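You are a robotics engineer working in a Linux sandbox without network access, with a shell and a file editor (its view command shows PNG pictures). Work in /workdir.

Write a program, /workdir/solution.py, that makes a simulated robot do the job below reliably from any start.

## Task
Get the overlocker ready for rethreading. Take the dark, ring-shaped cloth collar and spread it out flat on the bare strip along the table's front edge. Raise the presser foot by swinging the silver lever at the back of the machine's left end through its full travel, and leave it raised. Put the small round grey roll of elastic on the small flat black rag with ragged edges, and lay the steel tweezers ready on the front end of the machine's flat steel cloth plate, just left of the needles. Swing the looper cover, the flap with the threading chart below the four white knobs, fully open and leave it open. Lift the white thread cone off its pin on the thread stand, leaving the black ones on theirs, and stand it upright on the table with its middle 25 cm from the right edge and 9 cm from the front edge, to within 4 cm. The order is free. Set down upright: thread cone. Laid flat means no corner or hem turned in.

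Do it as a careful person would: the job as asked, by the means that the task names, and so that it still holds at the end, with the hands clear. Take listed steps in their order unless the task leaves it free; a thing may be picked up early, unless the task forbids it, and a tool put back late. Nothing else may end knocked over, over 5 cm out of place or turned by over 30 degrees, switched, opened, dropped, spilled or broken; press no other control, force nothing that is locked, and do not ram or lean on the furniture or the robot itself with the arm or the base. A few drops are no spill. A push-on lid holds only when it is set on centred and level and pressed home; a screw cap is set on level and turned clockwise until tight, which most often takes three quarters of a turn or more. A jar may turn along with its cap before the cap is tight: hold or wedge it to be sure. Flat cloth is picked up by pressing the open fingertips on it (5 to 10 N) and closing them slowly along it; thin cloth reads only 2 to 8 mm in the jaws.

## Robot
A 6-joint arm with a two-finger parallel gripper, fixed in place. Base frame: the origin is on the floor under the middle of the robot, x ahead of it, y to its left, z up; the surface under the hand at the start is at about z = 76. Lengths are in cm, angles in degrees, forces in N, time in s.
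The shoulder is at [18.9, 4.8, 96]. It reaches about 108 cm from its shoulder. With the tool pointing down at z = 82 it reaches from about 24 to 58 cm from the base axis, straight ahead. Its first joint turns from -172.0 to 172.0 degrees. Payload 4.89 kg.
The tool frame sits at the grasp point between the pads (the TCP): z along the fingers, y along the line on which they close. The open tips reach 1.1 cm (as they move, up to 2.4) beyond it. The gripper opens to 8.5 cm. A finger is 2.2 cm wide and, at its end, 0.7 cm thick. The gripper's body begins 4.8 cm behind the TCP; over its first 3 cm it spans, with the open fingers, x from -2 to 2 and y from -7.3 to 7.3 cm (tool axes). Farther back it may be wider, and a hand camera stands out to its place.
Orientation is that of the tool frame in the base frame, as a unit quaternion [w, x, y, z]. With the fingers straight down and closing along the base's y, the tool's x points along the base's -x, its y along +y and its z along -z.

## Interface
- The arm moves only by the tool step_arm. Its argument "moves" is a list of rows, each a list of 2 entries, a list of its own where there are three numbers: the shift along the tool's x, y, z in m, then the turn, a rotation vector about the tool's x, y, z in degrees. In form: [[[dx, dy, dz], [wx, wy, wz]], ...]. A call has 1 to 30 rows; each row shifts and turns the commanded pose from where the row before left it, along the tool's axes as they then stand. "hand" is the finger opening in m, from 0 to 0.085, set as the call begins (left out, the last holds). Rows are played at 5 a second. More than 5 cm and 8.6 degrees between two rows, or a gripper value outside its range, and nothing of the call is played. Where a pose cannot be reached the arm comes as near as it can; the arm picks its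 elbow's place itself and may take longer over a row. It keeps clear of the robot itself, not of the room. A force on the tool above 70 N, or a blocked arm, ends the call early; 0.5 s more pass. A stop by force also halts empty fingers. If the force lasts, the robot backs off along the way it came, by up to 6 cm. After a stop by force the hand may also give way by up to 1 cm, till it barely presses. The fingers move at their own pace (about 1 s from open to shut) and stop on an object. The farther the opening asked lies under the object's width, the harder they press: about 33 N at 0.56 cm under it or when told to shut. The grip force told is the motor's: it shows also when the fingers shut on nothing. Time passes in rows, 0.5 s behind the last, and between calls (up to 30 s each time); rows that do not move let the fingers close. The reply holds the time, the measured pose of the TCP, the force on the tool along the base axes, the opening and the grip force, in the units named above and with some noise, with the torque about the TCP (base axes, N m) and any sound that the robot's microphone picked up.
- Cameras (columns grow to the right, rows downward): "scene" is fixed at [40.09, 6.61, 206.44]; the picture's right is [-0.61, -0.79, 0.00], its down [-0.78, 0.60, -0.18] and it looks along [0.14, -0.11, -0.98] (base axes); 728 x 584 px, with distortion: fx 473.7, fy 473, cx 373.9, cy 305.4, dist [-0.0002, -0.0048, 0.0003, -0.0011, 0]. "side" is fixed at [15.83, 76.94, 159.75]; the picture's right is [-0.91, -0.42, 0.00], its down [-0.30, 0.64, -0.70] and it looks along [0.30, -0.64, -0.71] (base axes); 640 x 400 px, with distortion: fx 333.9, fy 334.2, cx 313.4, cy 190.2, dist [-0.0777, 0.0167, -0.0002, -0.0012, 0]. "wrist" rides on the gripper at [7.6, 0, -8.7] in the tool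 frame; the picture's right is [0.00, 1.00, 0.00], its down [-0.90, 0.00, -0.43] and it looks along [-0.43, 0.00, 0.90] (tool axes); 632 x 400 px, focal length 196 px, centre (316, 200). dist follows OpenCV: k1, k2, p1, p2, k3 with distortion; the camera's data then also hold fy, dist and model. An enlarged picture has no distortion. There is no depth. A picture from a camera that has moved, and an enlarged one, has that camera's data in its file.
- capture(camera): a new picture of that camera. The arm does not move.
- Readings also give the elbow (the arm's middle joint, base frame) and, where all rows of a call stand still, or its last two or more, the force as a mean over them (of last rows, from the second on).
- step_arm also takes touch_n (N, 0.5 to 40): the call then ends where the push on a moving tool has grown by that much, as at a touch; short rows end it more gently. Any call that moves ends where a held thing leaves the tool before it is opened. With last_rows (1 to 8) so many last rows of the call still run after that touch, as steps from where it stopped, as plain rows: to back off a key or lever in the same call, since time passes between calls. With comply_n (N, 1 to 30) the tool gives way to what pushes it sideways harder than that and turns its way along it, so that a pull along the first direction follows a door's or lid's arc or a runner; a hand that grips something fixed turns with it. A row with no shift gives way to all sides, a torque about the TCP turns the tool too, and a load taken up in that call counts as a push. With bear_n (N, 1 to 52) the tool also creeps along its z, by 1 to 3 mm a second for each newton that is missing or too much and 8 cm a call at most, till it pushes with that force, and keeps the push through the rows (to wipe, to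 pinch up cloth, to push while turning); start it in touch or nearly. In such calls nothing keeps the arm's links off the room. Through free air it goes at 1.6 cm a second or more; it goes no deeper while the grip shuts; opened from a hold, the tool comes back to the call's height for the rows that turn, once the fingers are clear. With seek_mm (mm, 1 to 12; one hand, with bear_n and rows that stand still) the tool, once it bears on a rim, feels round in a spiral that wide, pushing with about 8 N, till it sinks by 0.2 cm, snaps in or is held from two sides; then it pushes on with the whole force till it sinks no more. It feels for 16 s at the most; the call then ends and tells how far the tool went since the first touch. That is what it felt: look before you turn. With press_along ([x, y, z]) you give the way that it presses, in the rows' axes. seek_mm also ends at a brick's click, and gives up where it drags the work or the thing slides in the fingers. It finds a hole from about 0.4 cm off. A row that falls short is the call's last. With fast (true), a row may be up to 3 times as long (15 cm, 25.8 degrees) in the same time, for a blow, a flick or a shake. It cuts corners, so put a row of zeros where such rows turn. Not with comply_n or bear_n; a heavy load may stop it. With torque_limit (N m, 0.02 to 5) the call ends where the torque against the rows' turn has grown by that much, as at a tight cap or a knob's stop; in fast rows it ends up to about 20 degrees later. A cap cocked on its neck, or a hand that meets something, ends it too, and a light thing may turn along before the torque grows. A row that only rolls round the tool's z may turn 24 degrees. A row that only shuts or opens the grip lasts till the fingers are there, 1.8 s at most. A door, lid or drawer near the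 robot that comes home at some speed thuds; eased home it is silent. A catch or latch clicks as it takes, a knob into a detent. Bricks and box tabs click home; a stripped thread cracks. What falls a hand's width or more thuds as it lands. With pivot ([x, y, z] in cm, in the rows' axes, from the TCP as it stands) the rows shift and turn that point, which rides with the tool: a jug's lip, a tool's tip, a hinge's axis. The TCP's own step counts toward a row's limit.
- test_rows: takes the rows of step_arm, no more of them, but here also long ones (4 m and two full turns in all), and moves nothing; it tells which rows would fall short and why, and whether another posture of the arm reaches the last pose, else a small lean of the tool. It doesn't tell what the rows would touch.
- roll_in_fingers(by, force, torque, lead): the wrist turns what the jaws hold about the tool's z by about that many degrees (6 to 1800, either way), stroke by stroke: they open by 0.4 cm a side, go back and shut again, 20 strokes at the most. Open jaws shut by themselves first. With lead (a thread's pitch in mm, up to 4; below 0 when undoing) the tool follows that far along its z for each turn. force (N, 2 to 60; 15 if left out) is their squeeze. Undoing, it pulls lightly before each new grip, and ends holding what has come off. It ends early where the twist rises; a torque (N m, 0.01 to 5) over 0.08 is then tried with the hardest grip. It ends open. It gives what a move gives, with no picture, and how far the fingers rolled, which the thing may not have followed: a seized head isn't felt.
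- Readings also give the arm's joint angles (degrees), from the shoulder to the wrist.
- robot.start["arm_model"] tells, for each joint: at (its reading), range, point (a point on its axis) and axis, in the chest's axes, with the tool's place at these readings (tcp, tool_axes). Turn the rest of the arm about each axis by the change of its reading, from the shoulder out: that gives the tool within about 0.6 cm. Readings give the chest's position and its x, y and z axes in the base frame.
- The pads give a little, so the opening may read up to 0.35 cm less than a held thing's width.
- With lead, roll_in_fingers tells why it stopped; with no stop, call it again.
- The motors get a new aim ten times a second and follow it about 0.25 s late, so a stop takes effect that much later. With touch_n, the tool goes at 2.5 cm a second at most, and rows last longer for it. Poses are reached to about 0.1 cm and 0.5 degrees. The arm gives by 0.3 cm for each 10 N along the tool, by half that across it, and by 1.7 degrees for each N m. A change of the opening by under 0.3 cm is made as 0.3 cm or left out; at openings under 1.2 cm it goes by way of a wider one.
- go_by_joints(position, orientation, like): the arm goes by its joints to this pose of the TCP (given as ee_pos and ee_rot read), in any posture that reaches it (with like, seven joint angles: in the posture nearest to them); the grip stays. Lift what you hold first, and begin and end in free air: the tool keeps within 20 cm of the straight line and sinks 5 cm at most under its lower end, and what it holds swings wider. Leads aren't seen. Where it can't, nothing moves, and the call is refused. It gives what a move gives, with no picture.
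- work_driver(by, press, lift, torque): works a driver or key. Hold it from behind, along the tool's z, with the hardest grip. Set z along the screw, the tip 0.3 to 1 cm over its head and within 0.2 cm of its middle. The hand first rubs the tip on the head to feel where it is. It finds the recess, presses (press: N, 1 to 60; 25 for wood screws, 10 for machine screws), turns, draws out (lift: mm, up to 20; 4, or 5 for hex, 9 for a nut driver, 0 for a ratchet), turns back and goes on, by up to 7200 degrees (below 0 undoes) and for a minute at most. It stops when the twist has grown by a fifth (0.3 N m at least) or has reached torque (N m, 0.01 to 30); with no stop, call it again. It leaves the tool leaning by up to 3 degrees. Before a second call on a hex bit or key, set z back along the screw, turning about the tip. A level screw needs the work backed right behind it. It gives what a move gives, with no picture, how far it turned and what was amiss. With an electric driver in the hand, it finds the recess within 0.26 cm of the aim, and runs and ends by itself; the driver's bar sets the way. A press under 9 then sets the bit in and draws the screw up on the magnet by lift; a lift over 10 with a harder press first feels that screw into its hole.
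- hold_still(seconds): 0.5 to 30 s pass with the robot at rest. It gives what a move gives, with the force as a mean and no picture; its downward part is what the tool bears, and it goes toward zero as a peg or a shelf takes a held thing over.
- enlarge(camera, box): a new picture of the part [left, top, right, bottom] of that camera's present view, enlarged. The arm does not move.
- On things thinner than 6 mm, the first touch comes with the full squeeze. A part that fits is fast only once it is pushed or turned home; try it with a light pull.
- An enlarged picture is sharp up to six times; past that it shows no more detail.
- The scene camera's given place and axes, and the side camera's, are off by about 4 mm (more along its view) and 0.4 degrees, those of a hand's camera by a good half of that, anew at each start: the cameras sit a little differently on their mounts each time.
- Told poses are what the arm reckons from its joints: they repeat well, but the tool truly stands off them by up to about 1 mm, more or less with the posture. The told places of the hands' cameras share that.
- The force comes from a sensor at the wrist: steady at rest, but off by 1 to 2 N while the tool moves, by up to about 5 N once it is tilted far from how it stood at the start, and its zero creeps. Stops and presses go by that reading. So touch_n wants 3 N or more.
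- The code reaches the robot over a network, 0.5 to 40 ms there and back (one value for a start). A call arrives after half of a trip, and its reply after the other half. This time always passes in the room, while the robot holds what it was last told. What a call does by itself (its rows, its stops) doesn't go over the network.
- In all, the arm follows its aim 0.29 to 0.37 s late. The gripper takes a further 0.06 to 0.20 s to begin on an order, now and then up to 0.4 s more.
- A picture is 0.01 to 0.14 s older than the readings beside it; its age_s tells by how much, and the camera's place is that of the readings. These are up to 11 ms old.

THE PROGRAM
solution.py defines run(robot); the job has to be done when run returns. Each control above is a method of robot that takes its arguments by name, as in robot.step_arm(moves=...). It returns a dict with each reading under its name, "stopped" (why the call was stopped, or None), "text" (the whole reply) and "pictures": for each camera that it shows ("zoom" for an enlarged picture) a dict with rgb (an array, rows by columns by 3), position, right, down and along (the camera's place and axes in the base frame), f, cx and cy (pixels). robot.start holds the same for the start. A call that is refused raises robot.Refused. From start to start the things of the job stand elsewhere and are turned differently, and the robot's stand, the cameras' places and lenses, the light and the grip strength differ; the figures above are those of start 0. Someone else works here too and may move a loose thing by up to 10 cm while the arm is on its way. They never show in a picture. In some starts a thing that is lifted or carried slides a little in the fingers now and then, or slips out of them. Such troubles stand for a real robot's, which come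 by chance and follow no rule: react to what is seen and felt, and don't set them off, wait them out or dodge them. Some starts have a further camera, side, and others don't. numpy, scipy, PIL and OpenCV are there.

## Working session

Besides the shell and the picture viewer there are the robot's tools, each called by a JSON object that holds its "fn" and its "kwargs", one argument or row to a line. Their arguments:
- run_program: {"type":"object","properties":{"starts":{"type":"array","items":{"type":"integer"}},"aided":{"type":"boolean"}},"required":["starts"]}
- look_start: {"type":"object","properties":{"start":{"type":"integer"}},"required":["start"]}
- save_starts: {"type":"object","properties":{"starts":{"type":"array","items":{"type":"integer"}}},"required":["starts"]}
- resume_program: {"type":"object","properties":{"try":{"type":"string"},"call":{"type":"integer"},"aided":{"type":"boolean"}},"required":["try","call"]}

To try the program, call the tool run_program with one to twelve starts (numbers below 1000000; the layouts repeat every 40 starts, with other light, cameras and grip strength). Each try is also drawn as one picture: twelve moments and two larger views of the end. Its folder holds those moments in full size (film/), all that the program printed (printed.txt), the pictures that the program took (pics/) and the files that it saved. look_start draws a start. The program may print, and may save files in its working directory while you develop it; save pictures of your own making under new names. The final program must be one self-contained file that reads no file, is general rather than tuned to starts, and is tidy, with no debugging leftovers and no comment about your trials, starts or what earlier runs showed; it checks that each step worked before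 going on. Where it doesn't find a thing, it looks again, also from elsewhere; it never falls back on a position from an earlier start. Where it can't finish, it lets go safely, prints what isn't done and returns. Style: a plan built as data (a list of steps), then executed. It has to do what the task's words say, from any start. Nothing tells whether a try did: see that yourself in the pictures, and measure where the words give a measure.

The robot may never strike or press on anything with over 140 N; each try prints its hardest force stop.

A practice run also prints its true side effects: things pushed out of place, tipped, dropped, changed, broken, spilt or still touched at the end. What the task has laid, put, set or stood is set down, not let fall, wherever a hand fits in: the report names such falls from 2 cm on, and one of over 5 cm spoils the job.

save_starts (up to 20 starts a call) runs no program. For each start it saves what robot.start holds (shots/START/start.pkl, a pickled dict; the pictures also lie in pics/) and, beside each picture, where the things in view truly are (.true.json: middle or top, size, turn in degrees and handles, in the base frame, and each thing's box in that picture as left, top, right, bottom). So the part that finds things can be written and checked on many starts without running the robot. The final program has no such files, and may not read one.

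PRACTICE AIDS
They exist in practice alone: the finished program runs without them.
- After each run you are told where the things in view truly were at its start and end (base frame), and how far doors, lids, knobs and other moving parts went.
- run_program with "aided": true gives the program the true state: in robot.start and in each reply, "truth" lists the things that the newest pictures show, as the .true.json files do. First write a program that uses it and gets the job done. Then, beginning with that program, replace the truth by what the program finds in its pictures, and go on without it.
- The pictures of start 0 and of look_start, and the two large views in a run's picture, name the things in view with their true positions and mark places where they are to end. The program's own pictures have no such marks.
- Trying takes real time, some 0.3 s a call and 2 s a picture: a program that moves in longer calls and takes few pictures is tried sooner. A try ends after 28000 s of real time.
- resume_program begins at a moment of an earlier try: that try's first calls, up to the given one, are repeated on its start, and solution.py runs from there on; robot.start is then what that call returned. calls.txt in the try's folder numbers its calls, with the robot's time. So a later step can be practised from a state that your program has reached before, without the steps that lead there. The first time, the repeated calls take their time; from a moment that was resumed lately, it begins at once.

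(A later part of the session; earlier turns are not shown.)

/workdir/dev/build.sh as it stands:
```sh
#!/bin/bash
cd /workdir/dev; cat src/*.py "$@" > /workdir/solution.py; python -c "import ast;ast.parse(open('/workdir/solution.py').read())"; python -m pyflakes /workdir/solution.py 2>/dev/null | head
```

```bash
cd /workdir; cat dev/src/40_job.py
```

```text
# ---------------------------------------------------------------------------------------------- the steps

class Job:
    """The hand, and what has been learned of the workplace."""

    def __init__(self, robot):
        self.robot, self.hand = robot, Hand(robot)
        self.table = None
        self.seen = {}
        self.lever_before = None
        self.settled, self.knocks = set(), Counter()
        self.collar, self.collar_moves, self.spreads = None, 0, []
        self.cone_tries = 0
        self.random = np.random.default_rng(0)

    def on_table(self, x, y):
        return self.table.to_base(vec(x, y, 0))

    def last_seen(self, name):
        return [self.seen[name]] if name in self.seen else []

    def search(self, name, finder, close_half):
        """Finds a loose thing on the table and looks at it from near by; returns what was found and the view."""
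        spots = [vec(-15, -2, 0), vec(-15, -26, 0), vec(-15, 24, 0)]
        spots += [self.on_table(13, y) for y in (45, 20, 70, 95)]
        for spot in self.last_seen(name) + spots:
            found = finder(self.hand.look_down(spot, 14), spot, 14)
            if found is not None:
                spot = np.atleast_2d(found)[0]
                view = self.hand.look_down(spot, close_half)
                found = finder(view, spot, close_half)
                if found is not None:
                    self.seen[name] = spot
                    return found, view
        raise Trouble(f"no {name} to be seen on the table")

    def back_off(self):
        self.hand.let_go()
        if self.table is not None:
            self.hand.travel((vec(-17, np.clip(self.hand.place[1], -25, 50), CRUISE_HEIGHT + 4), DOWN))


# The workplace

def find_table_corner(job):
    hand, scene = job.hand, job.robot.start["pictures"]["scene"]
    base = Frame(TABLE_HEIGHT * UP)
    for aside in (15, 35, -10, None):
        azimuth, front, right = find_table(View(scene, base))
        if front is not None and right is not None:
            return base.child(heading(azimuth) * front + heading(azimuth + 90) * right, azimuth)
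        if aside is not None:
            hand.frame = base.child(np.zeros(3), azimuth if front is not None else 0)
            hand.move((vec(40, hand.place[1], hand.place[2]), hand.axes), (vec(40, aside, hand.place[2]), DOWN))
            scene = job.robot.capture(camera="scene")["pictures"]["scene"]
    raise Trouble("the table's edges were not found")


def calibrate_camera(hand):
    hand.move((hand.clear_of_body(vec(20, hand.place[1], hand.place[2])), DOWN), opening=FULL_OPENING)
    for y in (80, 92, 68):
        hand.travel(*[(hand.clear_of_body(vec(17, y, z)), DOWN) for z in (26, 14)])
        offset = camera_offset(hand.robot.enlarge(camera="wrist", box=[211, 180, 421, 313])["pictures"]["zoom"])
        if offset is not None:
            hand.camera_offset = offset
            return


def find_machine(hand):
    for x, y in ((42, 45), (42, 70), (42, 25), (42, 90)):
        hand.travel((hand.clear_of_body(vec(x - 18, y, 26)), DOWN))
        first = hand.look(vec(x, y, 14), 13, 28, 0, 32)
        rays = find_knobs(first)
        if rays is None:
            continue
        row = np.mean([first.eye + ray * (KNOB_HEIGHT - first.eye[2]) / ray[2] for ray in rays], axis=0)
        views = [hand.look(row - 3 * UP, 8, 25, azimuth, 32) for azimuth in (0, -35)]
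        rays = [find_knobs(view) for view in views]
        if all(found is not None for found in rays):
            dots = np.array([crossing([view.eye for view in views], pair) for pair in zip(*rays)])
            askew = azimuth_of(dots[-1] - dots[0]) - 90
            return hand.frame.child(dots.mean(0) * [1, 1, 0], askew / 2 if abs(askew) < 1.5 else askew)
    raise Trouble("the machine's knobs were not found")


def survey(job):
    hand = job.hand
    hand.frame = table = find_table_corner(job)
    calibrate_camera(hand)
    hand.frame = machine = find_machine(hand)
    job.table = Frame(machine.from_base(table.origin), table.azimuth - machine.azimuth)


def workplace_is_known(job):
    return job.table is not None


# The roll of elastic

def locate_rag(job):
    spots = [vec(-5, -24, 0), job.on_table(22, 22), job.on_table(22, 50)]
    for spot in job.last_seen("rag") + spots:
        view = job.hand.look_down(spot, 14)
        rag = find_rag(view, spot, 14)
        if rag is not None:
            job.seen["rag"] = rag
            return rag, view
    raise Trouble("the rag was not found")


def put_roll_on_rag(job):
    hand, opening = job.hand, 6.0
    rag, _ = locate_rag(job)
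    roll, view = job.search("roll", find_roll, 7)
    closing = min(heading(np.arange(0.0, 180.0, 15.0)),
                  key=lambda d: clutter(view, finger_marks(roll, d, opening)) + 0.08 * abs(d[0]))
    axes = upright(closing) if min(room_for_hand(roll), room_for_hand(rag)) > 0.5 else lean(0, 20)
    at = roll + 0.3 * UP - axes[:, 2] * tip_reach(2 * ROLL_RADIUS)
    hand.move((at + 7 * UP, axes), (at + 2 * UP, axes), opening=opening)
    if hand.feel((at, axes)) and hand.place[2] > at[2] + 0.3:
        raise Trouble("the fingers came down on something beside the roll")
    hand.grip(3.2, 4.5)
    hand.shift(3 * UP)
    hand.carry_low(rag + hand.place - roll)
    if not hand.lower(4, force=3, step=0.4):
        raise Trouble("the roll met nothing to lie on")
    hand.release(5.5)
    hand.shift(7 * UP)
    job.seen["roll"] = job.seen["rag"]


def roll_is_on_rag(job):
    rag, view = locate_rag(job)
    roll = find_roll(view, rag, 5, floor=0.2)
    return roll is not None and np.linalg.norm((roll - rag)[:2]) < 2.5


# The collar

PLATE_GATE = (vec(-18, 19, 22), DOWN)


def look_at_plate(hand):
    hand.enter(PLATE_GATE)
    return hand.look(PLATE_MIDDLE, 7.5, 22, 0, 50)


def locate_collar(job):
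    spots = [job.table.to_base(COLLAR_GOAL), vec(-12, 22, 0), job.on_table(15, 65), vec(-12, 45, 0), vec(-15, 0, 0)]
    for spot in job.last_seen("collar") + spots:
        for half in (13, 13, 16):
            found = find_collar(job.hand.look_down(spot, half), spot, half, job.table)
            if found is None:
                break
            collar, cut_off = found
            spot = collar.middle
            if not cut_off and all(np.linalg.norm(spot - rag) > 6 for rag in job.last_seen("rag")):
                job.seen["collar"] = spot
                return collar
    raise Trouble("the collar was not found")


def is_on_strip(job, points, margin):
    depth, along, _ = job.table.from_base(points).T
    return margin < depth.min() and depth.max() < STRIP_DEPTH - margin and along.max() < TABLE_WIDTH - margin


def pinch(hand, point, axes):
    """Presses the slightly open fingertips on cloth and closes them on it."""
    opening = 2.4
    at = point - tip_reach(opening) * axes[:, 2] - (0.66 * axes[:, 0] if axes[2, 2] > -0.99 else 0)
    hand.move((at + 6 * UP, axes), (at + 2 * UP, axes), opening=opening)
    if not hand.lower(3):
        raise Trouble("there was nothing under the fingers to pinch")
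    hand.wait(3, press=6)
    hand.grip(0.08, 1.6, press=6)


def lay_out(job, side, tilt):
    """Lowers the hanging collar on to the strip while drawing it along, so that it trails out flat.

    Fingers that are tilted toward the robot take up the slack of a bowed side that hangs there.
    """
    hand, along = job.hand, side * job.table.axes[:, 1]
    end = job.table.to_base(COLLAR_GOAL + [2, 0, 0]) + 6.5 * along + 1.2 * UP
    start = end - 28 * along + 15 * UP

    def pose(done):
        axes = lean(0, -tilt * min(1, 4 * (1 - done)))
        return start + (end - start) * done - tip_reach(0) * axes[:, 2], axes

    hand.move((pose(0)[0] + 3 * UP, pose(0)[1]), pose(0), step=4)
    hand.move(*[pose(done) for done in np.linspace(0, 1, 17)[1:]])
    hand.lower(2)
    hand.release(2.4, press=4)
    hand.shift(4 * UP)
    job.seen["collar"], job.spreads = job.table.to_base(COLLAR_GOAL), []


def lay_out_again(job, collar):
    """Lifts the collar by its narrow end, or by any far point of its hem where that end is not in order."""
    hand, random = job.hand, job.random
    awkward = 5.0 * ((hand.reach_to(collar.rim) < NEAREST - 2) | (collar.rim[:, 0] > -6))
    hem, outward = collar.hem_toward(collar.axes @ heading(random.normal(8, 3)), collar.origin, -awkward)
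    flawed = collar.dent > 1.5 and np.linalg.norm(hem - collar.flaw_place) < 2.5
    by_narrow_end = collar.fit > 45 and random.random() < (0.3 if flawed else 0.95)
    if not by_narrow_end:
        farness = 0.15 * np.linalg.norm(collar.rim - collar.middle, axis=1)
        hem, outward = collar.hem_toward(heading(random.uniform(0, 360)), collar.middle, farness - awkward)
    axes = upright(outward)
    pinch(hand, hem - random.uniform(1.1, 1.5) * outward + 0.2 * UP, axes)
    hand.move((hand.clear_of_body(hand.place + 19 * UP), axes), step=3)
    bowed_side_near = collar.axes[:, 1] @ axes[:, 0] > 0
    lay_out(job, np.sign(outward @ axes[:, 1]), 30 if by_narrow_end and bowed_side_near else 0)


def stroke(hand, start, shift):
    """Drags cloth with the fingers upright, or leaning out where the robot's body is near."""
    nearest = min(hand.reach_to(start), hand.reach_to(start + shift))
    tilt = np.degrees(np.arcsin(np.clip((NEAREST - nearest) / WRIST_LENGTH, 0, 0.5)))
    hand.drag(start, shift, turn_about(np.cross(UP, hand.outward(start)), tilt) @ upright(shift))


def smooth_out(job, collar):
    """Draws the worst part of the hem outward; where the strip has no room for that, draws the collar back."""
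    shift = (min(collar.dent, 5) + job.random.uniform(1.5, 3)) * collar.flaw_normal
    if is_on_strip(job, collar.rim + shift, 2):
        stroke(job.hand, collar.flaw_place - 1.2 * collar.flaw_normal, shift)
        return
    shift = job.table.axes @ ((COLLAR_GOAL - job.table.from_base(collar.middle)) * [1, 0.3, 0])
    if np.linalg.norm(shift) < 3:
        shift = shift - 3 * collar.flaw_normal
    hem, outward = collar.hem_toward(unit(shift), collar.middle)
    stroke(job.hand, hem - 1.3 * outward, shift)


def spread_collar(job):
    """One move toward a flat collar: off the plate, then strokes while they gain ground, else a new lay."""
    hand, collar = job.hand, job.collar
    job.collar, job.collar_moves = None, job.collar_moves + 1
    if "collar" not in job.seen:
        band = find_draped_band(look_at_plate(hand))
        if band is not None:
            pinch(hand, band, lean(0, 30))
            hand.shift(vec(-1, 1, 5), vec(-5, 3, 13), step=1.5)
            hand.way_out = []
            lay_out(job, -1, 20)
            return
        hand.withdraw()
    collar = collar or locate_collar(job)
    job.spreads.append(collar.spread)
    gaining = len(job.spreads) < 3 or (len(job.spreads) < 12 and collar.spread > job.spreads[-3] + 2)
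    near_goal = np.linalg.norm(collar.middle - job.table.to_base(COLLAR_GOAL)) < 13
    if collar.fit > 45 and near_goal and gaining:
        smooth_out(job, collar)
    else:
        lay_out_again(job, collar)


def collar_is_spread(job):
    """Whether it lies flat on the strip. Slight ripples are borne the more, the longer they have withstood."""
    collar = locate_collar(job)
    allowed = np.interp(job.collar_moves, [15, 100], [1.0, 1.7]) + (0.4 if "collar" in job.settled else 0)
    if is_on_strip(job, collar.rim, 2.3) and collar.unevenness() < allowed:
        job.settled.add("collar")
        return True
    job.collar = collar
    return False


# The tweezers

TWEEZERS_AZIMUTH, TURNING_PLACE = 57.0, vec(-18, 14, 6)


def pick_tweezers(job):
    """Takes the tweezers where the fingers have room, raking them out first if they lie close to the machine.

    Returns how far from their middle they are held, along the tool's x.
    """
    hand, opening = job.hand, 2.2
    (middle, heel), view = job.search("tweezers", find_tweezers, 9)
    if max(room_for_hand(middle + side * 2.5 * heel) for side in (1, -1)) < 0:
        behind = middle + vec(min(2.6, room_for_hand(middle) + 7), 0, 0.6)
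        hand.drag(behind, vec(room_for_hand(behind) - 2.5, 0, 0), lean(0, 35))
        (middle, heel), view = job.search("tweezers", find_tweezers, 9)
    across = np.cross(UP, heel)
    axes = upright(across)

    def awkwardness(offset):
        return clutter(view, finger_marks(middle + offset * heel, across, opening)) + 0.015 * abs(offset - 0.5)

    offsets = [offset for offset in (0.0, 4.7, 2.5, -2.5, -4.5) if room_for_hand(middle + offset * heel) >= 0]
    for offset in sorted(offsets, key=awkwardness):
        at = middle + offset * heel + (tip_reach(opening) + 0.17) * UP
        hand.move((at + 5 * UP, axes), (at + 2.5 * UP, axes), opening=opening)
        if not hand.feel((at, axes), step=0.4) or hand.place[2] < at[2] + 0.2:
            hand.grip(0.12, 1.3)
            return offset * float(heel @ axes[:, 0])
        hand.shift(3 * UP)
    raise Trouble("the fingers found no room beside the tweezers")


def lay_tweezers_on_plate(job):
    hand = job.hand
    offset = pick_tweezers(job)
    fingers = lean(TWEEZERS_AZIMUTH - 90, 25 + 1.4 * abs(offset))[:, 2]
    axes = tool_axes(fingers, heading(TWEEZERS_AZIMUTH) * (1 if offset > 0 else -1))
    at = PLATE_MIDDLE + vec(-0.1, 0.3, 0.45) + offset * axes[:, 0] - 2.4 * axes[:, 2]
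    hand.shift(3.5 * UP, vec(min(0, room_for_hand(hand.place) - 8), 0, 3.5), step=1.5)
    hand.carry_low(TURNING_PLACE)
    hand.enter((TURNING_PLACE, DOWN), (TURNING_PLACE, axes), (vec(-10, 19, at[2] + 2.5), axes))
    hand.move((at + 2.5 * UP, axes), step=3)
    if not hand.lower(3.5, force=3, step=0.3):
        raise Trouble("the tweezers met nothing to lie on")
    hand.shift(0.15 * UP)
    hand.release(1.8)
    hand.shift(UP - 3 * axes[:, 2], step=1.5)
    hand.withdraw()
    del job.seen["tweezers"]


def tweezers_are_on_plate(job):
    view = look_at_plate(job.hand)
    job.hand.withdraw()
    found = find_tweezers(view, PLATE_MIDDLE, 7, PLATE_HEIGHT, np.arange(-18.0, 19.0, 2.0) + TWEEZERS_AZIMUTH)
    return found is not None and np.linalg.norm(found[0] - PLATE_MIDDLE) < 3.5


# The presser foot's lever

LEVER_GATE = (vec(-14, 33, 28), DOWN)


def lever_picture(hand):
    """The log brightness over the space that the lever's handle swings through."""
    hand.enter(LEVER_GATE)
    view = hand.look(LEVER_PIVOT + vec(0, 5, -2), 5, 30, -35, 25)
    swing, radius = np.meshgrid(np.radians(np.arange(-6.0, 47.0)), np.arange(4.0, 7.0, 0.1))
    tone = view.sample(LEVER_PIVOT + np.dstack([0 * swing, radius * np.cos(swing), -radius * np.sin(swing)]))
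    return tone - np.median(tone)


def raise_presser_foot(job):
    hand, axes = job.hand, lean(-90, 10)

    def pad(angle):
        """The pose in which the shut fingertips lie on the handle at an angle of its swing."""
        return LEVER_PIVOT + turn_about([-1, 0, 0], angle) @ vec(0, 6.2, 0.5) - tip_reach(0) * axes[:, 2], axes

    if job.lever_before is None:
        job.lever_before = lever_picture(hand)
    hand.enter(LEVER_GATE, (vec(-4, 33, 28), axes), (LEVER_PIVOT + vec(0, 11, 9), axes), opening=0)
    hand.move(pad(-15), step=2)
    touched = hand.feel(*[pad(angle) for angle in range(-10, 56, 5)], force=12)
    if touched and hand.place[2] < pad(LEVER_TRAVEL - 8)[0][2]:
        job.settled.add("lever")
    hand.shift(vec(0, 2, 2))
    hand.withdraw()


def presser_foot_is_raised(job):
    if "lever" not in job.settled:
        return False
    change = np.abs(lever_picture(job.hand) - job.lever_before)
    job.hand.withdraw()
    return min(change[:, :13].mean(), change[:, -13:].mean()) > 0.08


# The looper cover

def on_cover(angle, up, out):
    """A point of the cover, given from its hinge, with the cover opened by an angle."""
    return COVER_HINGE + turn_about([0, -1, 0], angle) @ vec(out, 0, up)


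def cover_is_ajar(job):
    """Whether the dark panel behind the cover shows in place of the pale chart."""
    view = job.hand.look(vec(0, 1, 8), 10, 28, 0, 32)
    y, z = np.meshgrid(np.arange(-4.0, 6.0, 0.2), np.arange(6.0, 9.0, 0.2))
    panel = np.nanmedian(view.sample(np.dstack([np.full(y.shape, 4.5), y, z])))
    return panel < np.percentile(view.tone, 75) - 0.8


def pull_cover_ajar(hand):
    axes = lean(0, 58)

    def tab(angle, out):
        return on_cover(angle, 11.45, out) + 1.1 * axes[:, 0] - 2.3 * axes[:, 2], axes

    hand.move(tab(0, -7), tab(0, -1.2), opening=5)
    if not hand.feel(tab(0, 1), step=0.3):
        raise Trouble("the cover was not where the fingers felt for it")
    out = hand.place[0] - tab(0, 0)[0][0] - 0.2
    hand.move(tab(0, out))
    hand.grip(2.8, 4.0, opening=2)
    hand.loaded = False
    hand.feel(*[tab(angle, out - angle / 80) for angle in range(3, 34, 3)], force=25, step=0.7)
    hand.release(5)
    hand.shift(vec(-3, 0, 4))


def open_cover(job):
    hand, axes = job.hand, lean(0, 40)

    def rim(angle, depth):
        return on_cover(angle, 11.7, 2.4) - 1.1 * axes[:, 0] + (depth - tip_reach(0)) * axes[:, 2], axes

    if not cover_is_ajar(job):
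        pull_cover_ajar(hand)
    hand.move(rim(27, -2), opening=0)
    hand.feel(rim(27, 1.3), force=5)
    touched = hand.feel(*[rim(angle, 1.3) for angle in range(30, 92, 3)], force=12, step=0.7)
    if touched and hand.place[2] < rim(COVER_TRAVEL - 6, 1.3)[0][2]:
        job.settled.add("cover")
    hand.shift(vec(0.5, 0, 1.5), vec(-4, 0, 9))


def cover_is_open(job):
    return "cover" in job.settled and cover_is_ajar(job)


# The thread cone

STAND_GATE = (vec(-14, -18, 30), lean(-20, 55))


def locate_cone_on_stand(hand):
    hand.enter(STAND_GATE)
    for target in (vec(14, -32, 23), vec(20, -20, 23), vec(8, -42, 23)):
        views = [hand.look(target, 11.5, 33, azimuth, 15) for azimuth in (-15, -45)]
        foot = find_cone(views, target, 10, np.arange(15.0, 17.1, 0.5))
        if foot is not None:
            return foot
    return None


def grip_cone(hand, foot, axes):
    at = foot + CONE_GRIP * UP
    hand.move((at - 9 * axes[:, 2], axes), opening=8)
    if hand.feel((at - 0.3 * axes[:, 2], axes), force=5, step=1):
        raise Trouble("the fingers met something on their way round the cone")
    hand.grip(3.3, 4.7, opening=3)


def cone_in_hand(hand):
    """The held cone's foot and its axis, which may have slid and tipped between the fingers."""
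    at, across = hand.place + 0.3 * hand.axes[:, 2], hand.axes[:, 1]
    view = hand.zoom(at - 6 * UP, 9, lowest=np.inf)

    def pose(v):
        axis = turn_about(across, v[1]) @ UP
        return at - axis * v[0] + across * v[2], axis

    def likeness(v):
        return float(cone_likeness(view, *pose(v)))

    guess = max(((length, tilt, 0) for length in np.arange(5.0, 12.5, 0.25) for tilt in np.arange(-40.0, 41.0, 4.0)),
                key=likeness)
    best, score = polish(likeness, guess, [0.15, 2, 0.1])
    return pose(best if score > 0.45 else (CONE_GRIP, 0, 0))


def lift_cone_off_pin(job, foot):
    """Lifts the cone over its pin and brings it down in front of the stand; returns the fingers' tilt."""
    hand, at, lift = job.hand, foot + CONE_GRIP * UP, (PIN_HEIGHT + 1.1) * UP
    grips = [grip for grip in ((0, 67), (-10, 67), (-20, 69))
             if hand.can_reach((at, lean(*grip)), (at + lift + UP, lean(*grip)))] or [(-32, 73)]
    azimuth, tilt = grips[job.cone_tries % len(grips)]
    job.cone_tries += 1
    axes = lean(azimuth, tilt)
    grip_cone(hand, foot, axes)
    at, width = hand.place, hand.opening
    if hand.feel((at + lift, axes), force=12, step=1.5):
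        raise Trouble("the cone or its thread caught on the way up")
    slid = foot[2] + lift[2] - cone_in_hand(hand)[0][2]
    if slid > 1.6 or hand.opening < width - 0.25:
        hand.lower(lift[2], force=8, step=1.0)
        hand.release(8)
        raise Trouble("the cone slid in the fingers, so it was put back on its pin")
    if slid > 0.5:
        lift = lift + slid * UP
        hand.feel((at + lift, axes), force=12)
    if hand.feel((at + lift + vec(-2, -1.5, 0), axes), force=6):
        hand.move((at + lift, axes))
        raise Trouble("the cone did not come clear of its pin")
    hand.move((at + lift + vec(-4, -2.5, -3.8), lean(0.85 * azimuth - 8, tilt)),
              (at + vec(-7, -2.5, 8), lean(0.6 * azimuth - 22, tilt)), (at + vec(-10, 0, 6), lean(-55, tilt)), step=1.5)
    hand.way_out = []
    return tilt


def draw_thread_free(hand):
    """Draws the cone down and away, so that its thread rises clear of the fingers, until the thread lets go."""
    start, axes = hand.place, hand.axes
    for pull, force in ((vec(-6.8, -5.3, -12.3), 20), (vec(-4, -3, -13), 30), (vec(-8, -8, -10), 40)):
        if not hand.feel((start + pull, axes), force=force):
            return
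        hand.move((start, axes), step=1.5)
    raise Trouble("the cone's thread would not come free")


def cone_goal(job):
    """Where the cone is to stand, and the azimuth along which the arm reaches it well."""
    goal = job.table.to_base(CONE_GOAL)
    return goal, float(np.interp(job.hand.reach_to(goal), [29, 43, 60], [50, 25, 10]))


def locate_cone_on_table(job):
    goal, facing = cone_goal(job)
    for aside, half in ((0, 7), (-20, 12)):
        foot = find_cone([job.hand.look(goal + 3 * UP, half + 2, 26, facing + aside, 48)], goal, half, [0.0])
        if foot is not None:
            return foot * [1, 1, 0]
    return None


def stand_cone_on_table(job):
    hand, (goal, facing) = job.hand, cone_goal(job)
    foot = locate_cone_on_table(job) if job.cone_tries else None
    if foot is not None and np.linalg.norm(foot - goal) < 2.5:
        return
    if foot is not None:
        tilt = 67
        grip_cone(hand, foot, lean(facing, tilt))
        hand.shift(3 * UP)
    else:
        foot = locate_cone_on_stand(hand)
        if foot is None:
            raise Trouble("the white cone was not found")
        tilt = lift_cone_off_pin(job, foot)
        draw_thread_free(hand)
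        hand.move((vec(-12, -33, 17), lean((facing - 55) / 2, tilt)), step=3)
    hand.move((goal + vec(9, -5, 15), lean(facing, tilt)), (goal + 14 * UP, lean(facing, tilt)), step=3)
    foot, axis = cone_in_hand(hand)
    upend = Rotation.from_rotvec(np.cross(axis, UP)).as_matrix() if axis[2] < 0.99 else np.eye(3)
    hand.move((goal + 2 * UP + upend @ (hand.place - foot), upend @ hand.axes), step=2)
    if not hand.lower(5, force=3, step=0.4):
        raise Trouble("the cone met nothing to stand on")
    hand.release(7.5)
    hand.shift(10 * UP)


def cone_stands_at_goal(job):
    foot = locate_cone_on_table(job)
    return foot is not None and np.linalg.norm(foot - cone_goal(job)[0]) < 2.5


# ---------------------------------------------------------------------------------------------- the plan

Step = namedtuple("Step", "goal act check tries")

SURVEY = Step("find the table and the machine", survey, workplace_is_known, 3)
PLAN = [
    Step("put the roll of elastic on the rag", put_roll_on_rag, roll_is_on_rag, 6),
    Step("spread the collar flat on the front strip", spread_collar, collar_is_spread, 160),
    Step("lay the tweezers on the cloth plate", lay_tweezers_on_plate, tweezers_are_on_plate, 6),
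    Step("raise the presser foot", raise_presser_foot, presser_foot_is_raised, 3),
    Step("open the looper cover", open_cover, cover_is_open, 3),
    Step("stand the white cone on the table", stand_cone_on_table, cone_stands_at_goal, 7),
]


def attempt(job, goal, *actions):
    """Runs actions and gives the last one's result; where one goes wrong, lets go safely and gives False."""
    try:
        return [action(job) for action in actions][-1]
    except Exception as trouble:
        print(f"{goal}: {trouble!r}")
        job.knocks[goal] += isinstance(trouble, Knock)
    try:
        job.back_off()
    except (Trouble, job.robot.Refused) as trouble:
        print(f"backing off: {trouble!r}")
    return False


def carry_out(job, step):
    """Acts and checks until the step has worked, its tries are used up or it has twice run into something."""
    return any(job.knocks[step.goal] < 2 and attempt(job, step.goal, step.act, step.check) for _ in range(step.tries))


def run(robot):
    job, undone = Job(robot), PLAN
    if carry_out(job, SURVEY):
        for step in PLAN:
            carry_out(job, step)
        undone = [step for step in PLAN if not (attempt(job, step.goal, step.check) or carry_out(job, step))]
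    print("Not done: " + "; ".join(step.goal for step in undone) if undone else "All done.")
```

```bash
cd /workdir; cat dev/devlog.py; cat dev/h10.py; dev/build.sh devlog.py; python dev/mock.py 1 2>&1 | tail -3
```

```text
# dev logging
import pickle as _pk, functools as _ft, time as _tm, traceback as _tb
np.set_printoptions(precision=2,suppress=True,linewidth=200)
def note(*a): open('log.txt','a').write(' '.join(str(x) for x in a)+'\n')
_H={}
def _wrap(name):
    f=globals()[name]
    def g(*a,**k):
        r=f(*a,**k); s=r
        if name=='find_collar' and r is not None: c=r[0]; s='area %.1f spread %.1f fit %.0f dent %.2f kink %.3f U %.2f mid %s cut %s'%(c.area,c.spread,c.fit,c.dent,c.kink,c.unevenness(),c.middle,r[1])
        if name=='find_knobs': s=r is not None
        note('   ',name,'#%d'%_H.get('n',0),s); return r
    globals()[name]=g
for _n in 'camera_offset find_table find_knobs find_rag find_roll find_tweezers find_cone find_draped_band find_collar cone_in_hand pick_tweezers cover_is_ajar smooth_out lay_out_again'.split(): _wrap(_n)
_zoom=Hand.zoom
def _z(self,*a,**k):
    v=_zoom(self,*a,**k); _H['n']=_H.get('n',0)+1
    w=View.__new__(View); w.__dict__.update(v.__dict__); d=dict(v.__dict__); d['rgb']=cv2.imencode('.jpg',v.rgb[...,::-1].astype(np.uint8),[1,95])[1]; d['tone']=None
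    with open('views.pkl','ab') as f: _pk.dump((_H['n'],d,a,self.place,self.axes,self.frame.origin,self.frame.azimuth),f)
    return v
Hand.zoom=_z
_play=Hand.play
def _p(self,rows,opening=None,**o):
    try: return _play(self,rows,opening,**o)
    finally:
        R=self.reading; note('      play',len(rows),opening,{k:v for k,v in o.items() if k!='press_along'} or '',self.place,'F',R['force'],'op',R['opening'],'t',R['clock'],(R['stopped'] or '')[:70])
Hand.play=_p
def _c(step):
    def act(job): note('STEP',step.goal); step.act(job)
    def check(job): r=step.check(job); note('CHECK',step.goal,r); return r
    return step._replace(act=act,check=check)
PLAN=[_c(s) for s in PLAN]; SURVEY=_c(SURVEY)


def run(robot):
    job=Job(robot); hand=job.hand; carry_out(job,SURVEY)
    M={(32, -31, 117): 12.3, (35, -44, 119): 7.6, (58, 13, 115): 4.6, (39, 26, 122): -2.0, (41, 19, 120): -11.5, (46, -32, 118): -23.0}; key=min(M,key=lambda k:np.linalg.norm(np.array(k)-robot.start['ee_pos'])); X=M[key]
    pl=Hand.play; done=[]
    def play(self,rows,opening=None,**o):
        if done or not self.loaded: return pl(self,rows,opening,**o)
        p,ax=self.place,self.axes
        for k,(d,w) in enumerate(rows):
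            p=p+ax@np.array(d)*100; ax=ax@Rotation.from_rotvec(np.radians(w)).as_matrix()
            if p[0]<X+0.3:
                pl(self,rows[:k+1]); done.append(1); note('DROP',self.place); print('DROP',self.place); self.release(5); raise Trouble('test drop')
        return pl(self,rows,opening,**o)
    Hand.play=play
    attempt(job,'cone',stand_cone_on_table)
    hand.wait(10); robot.capture(camera='scene')
    hand.look_down(vec(-8,-30,0),14); hand.look_down(vec(-25,-25,0),14); hand.look(vec(8,-32,12),15,40,-20,25)
Not done: raise the presser foot; open the looper cover
calls 218
```

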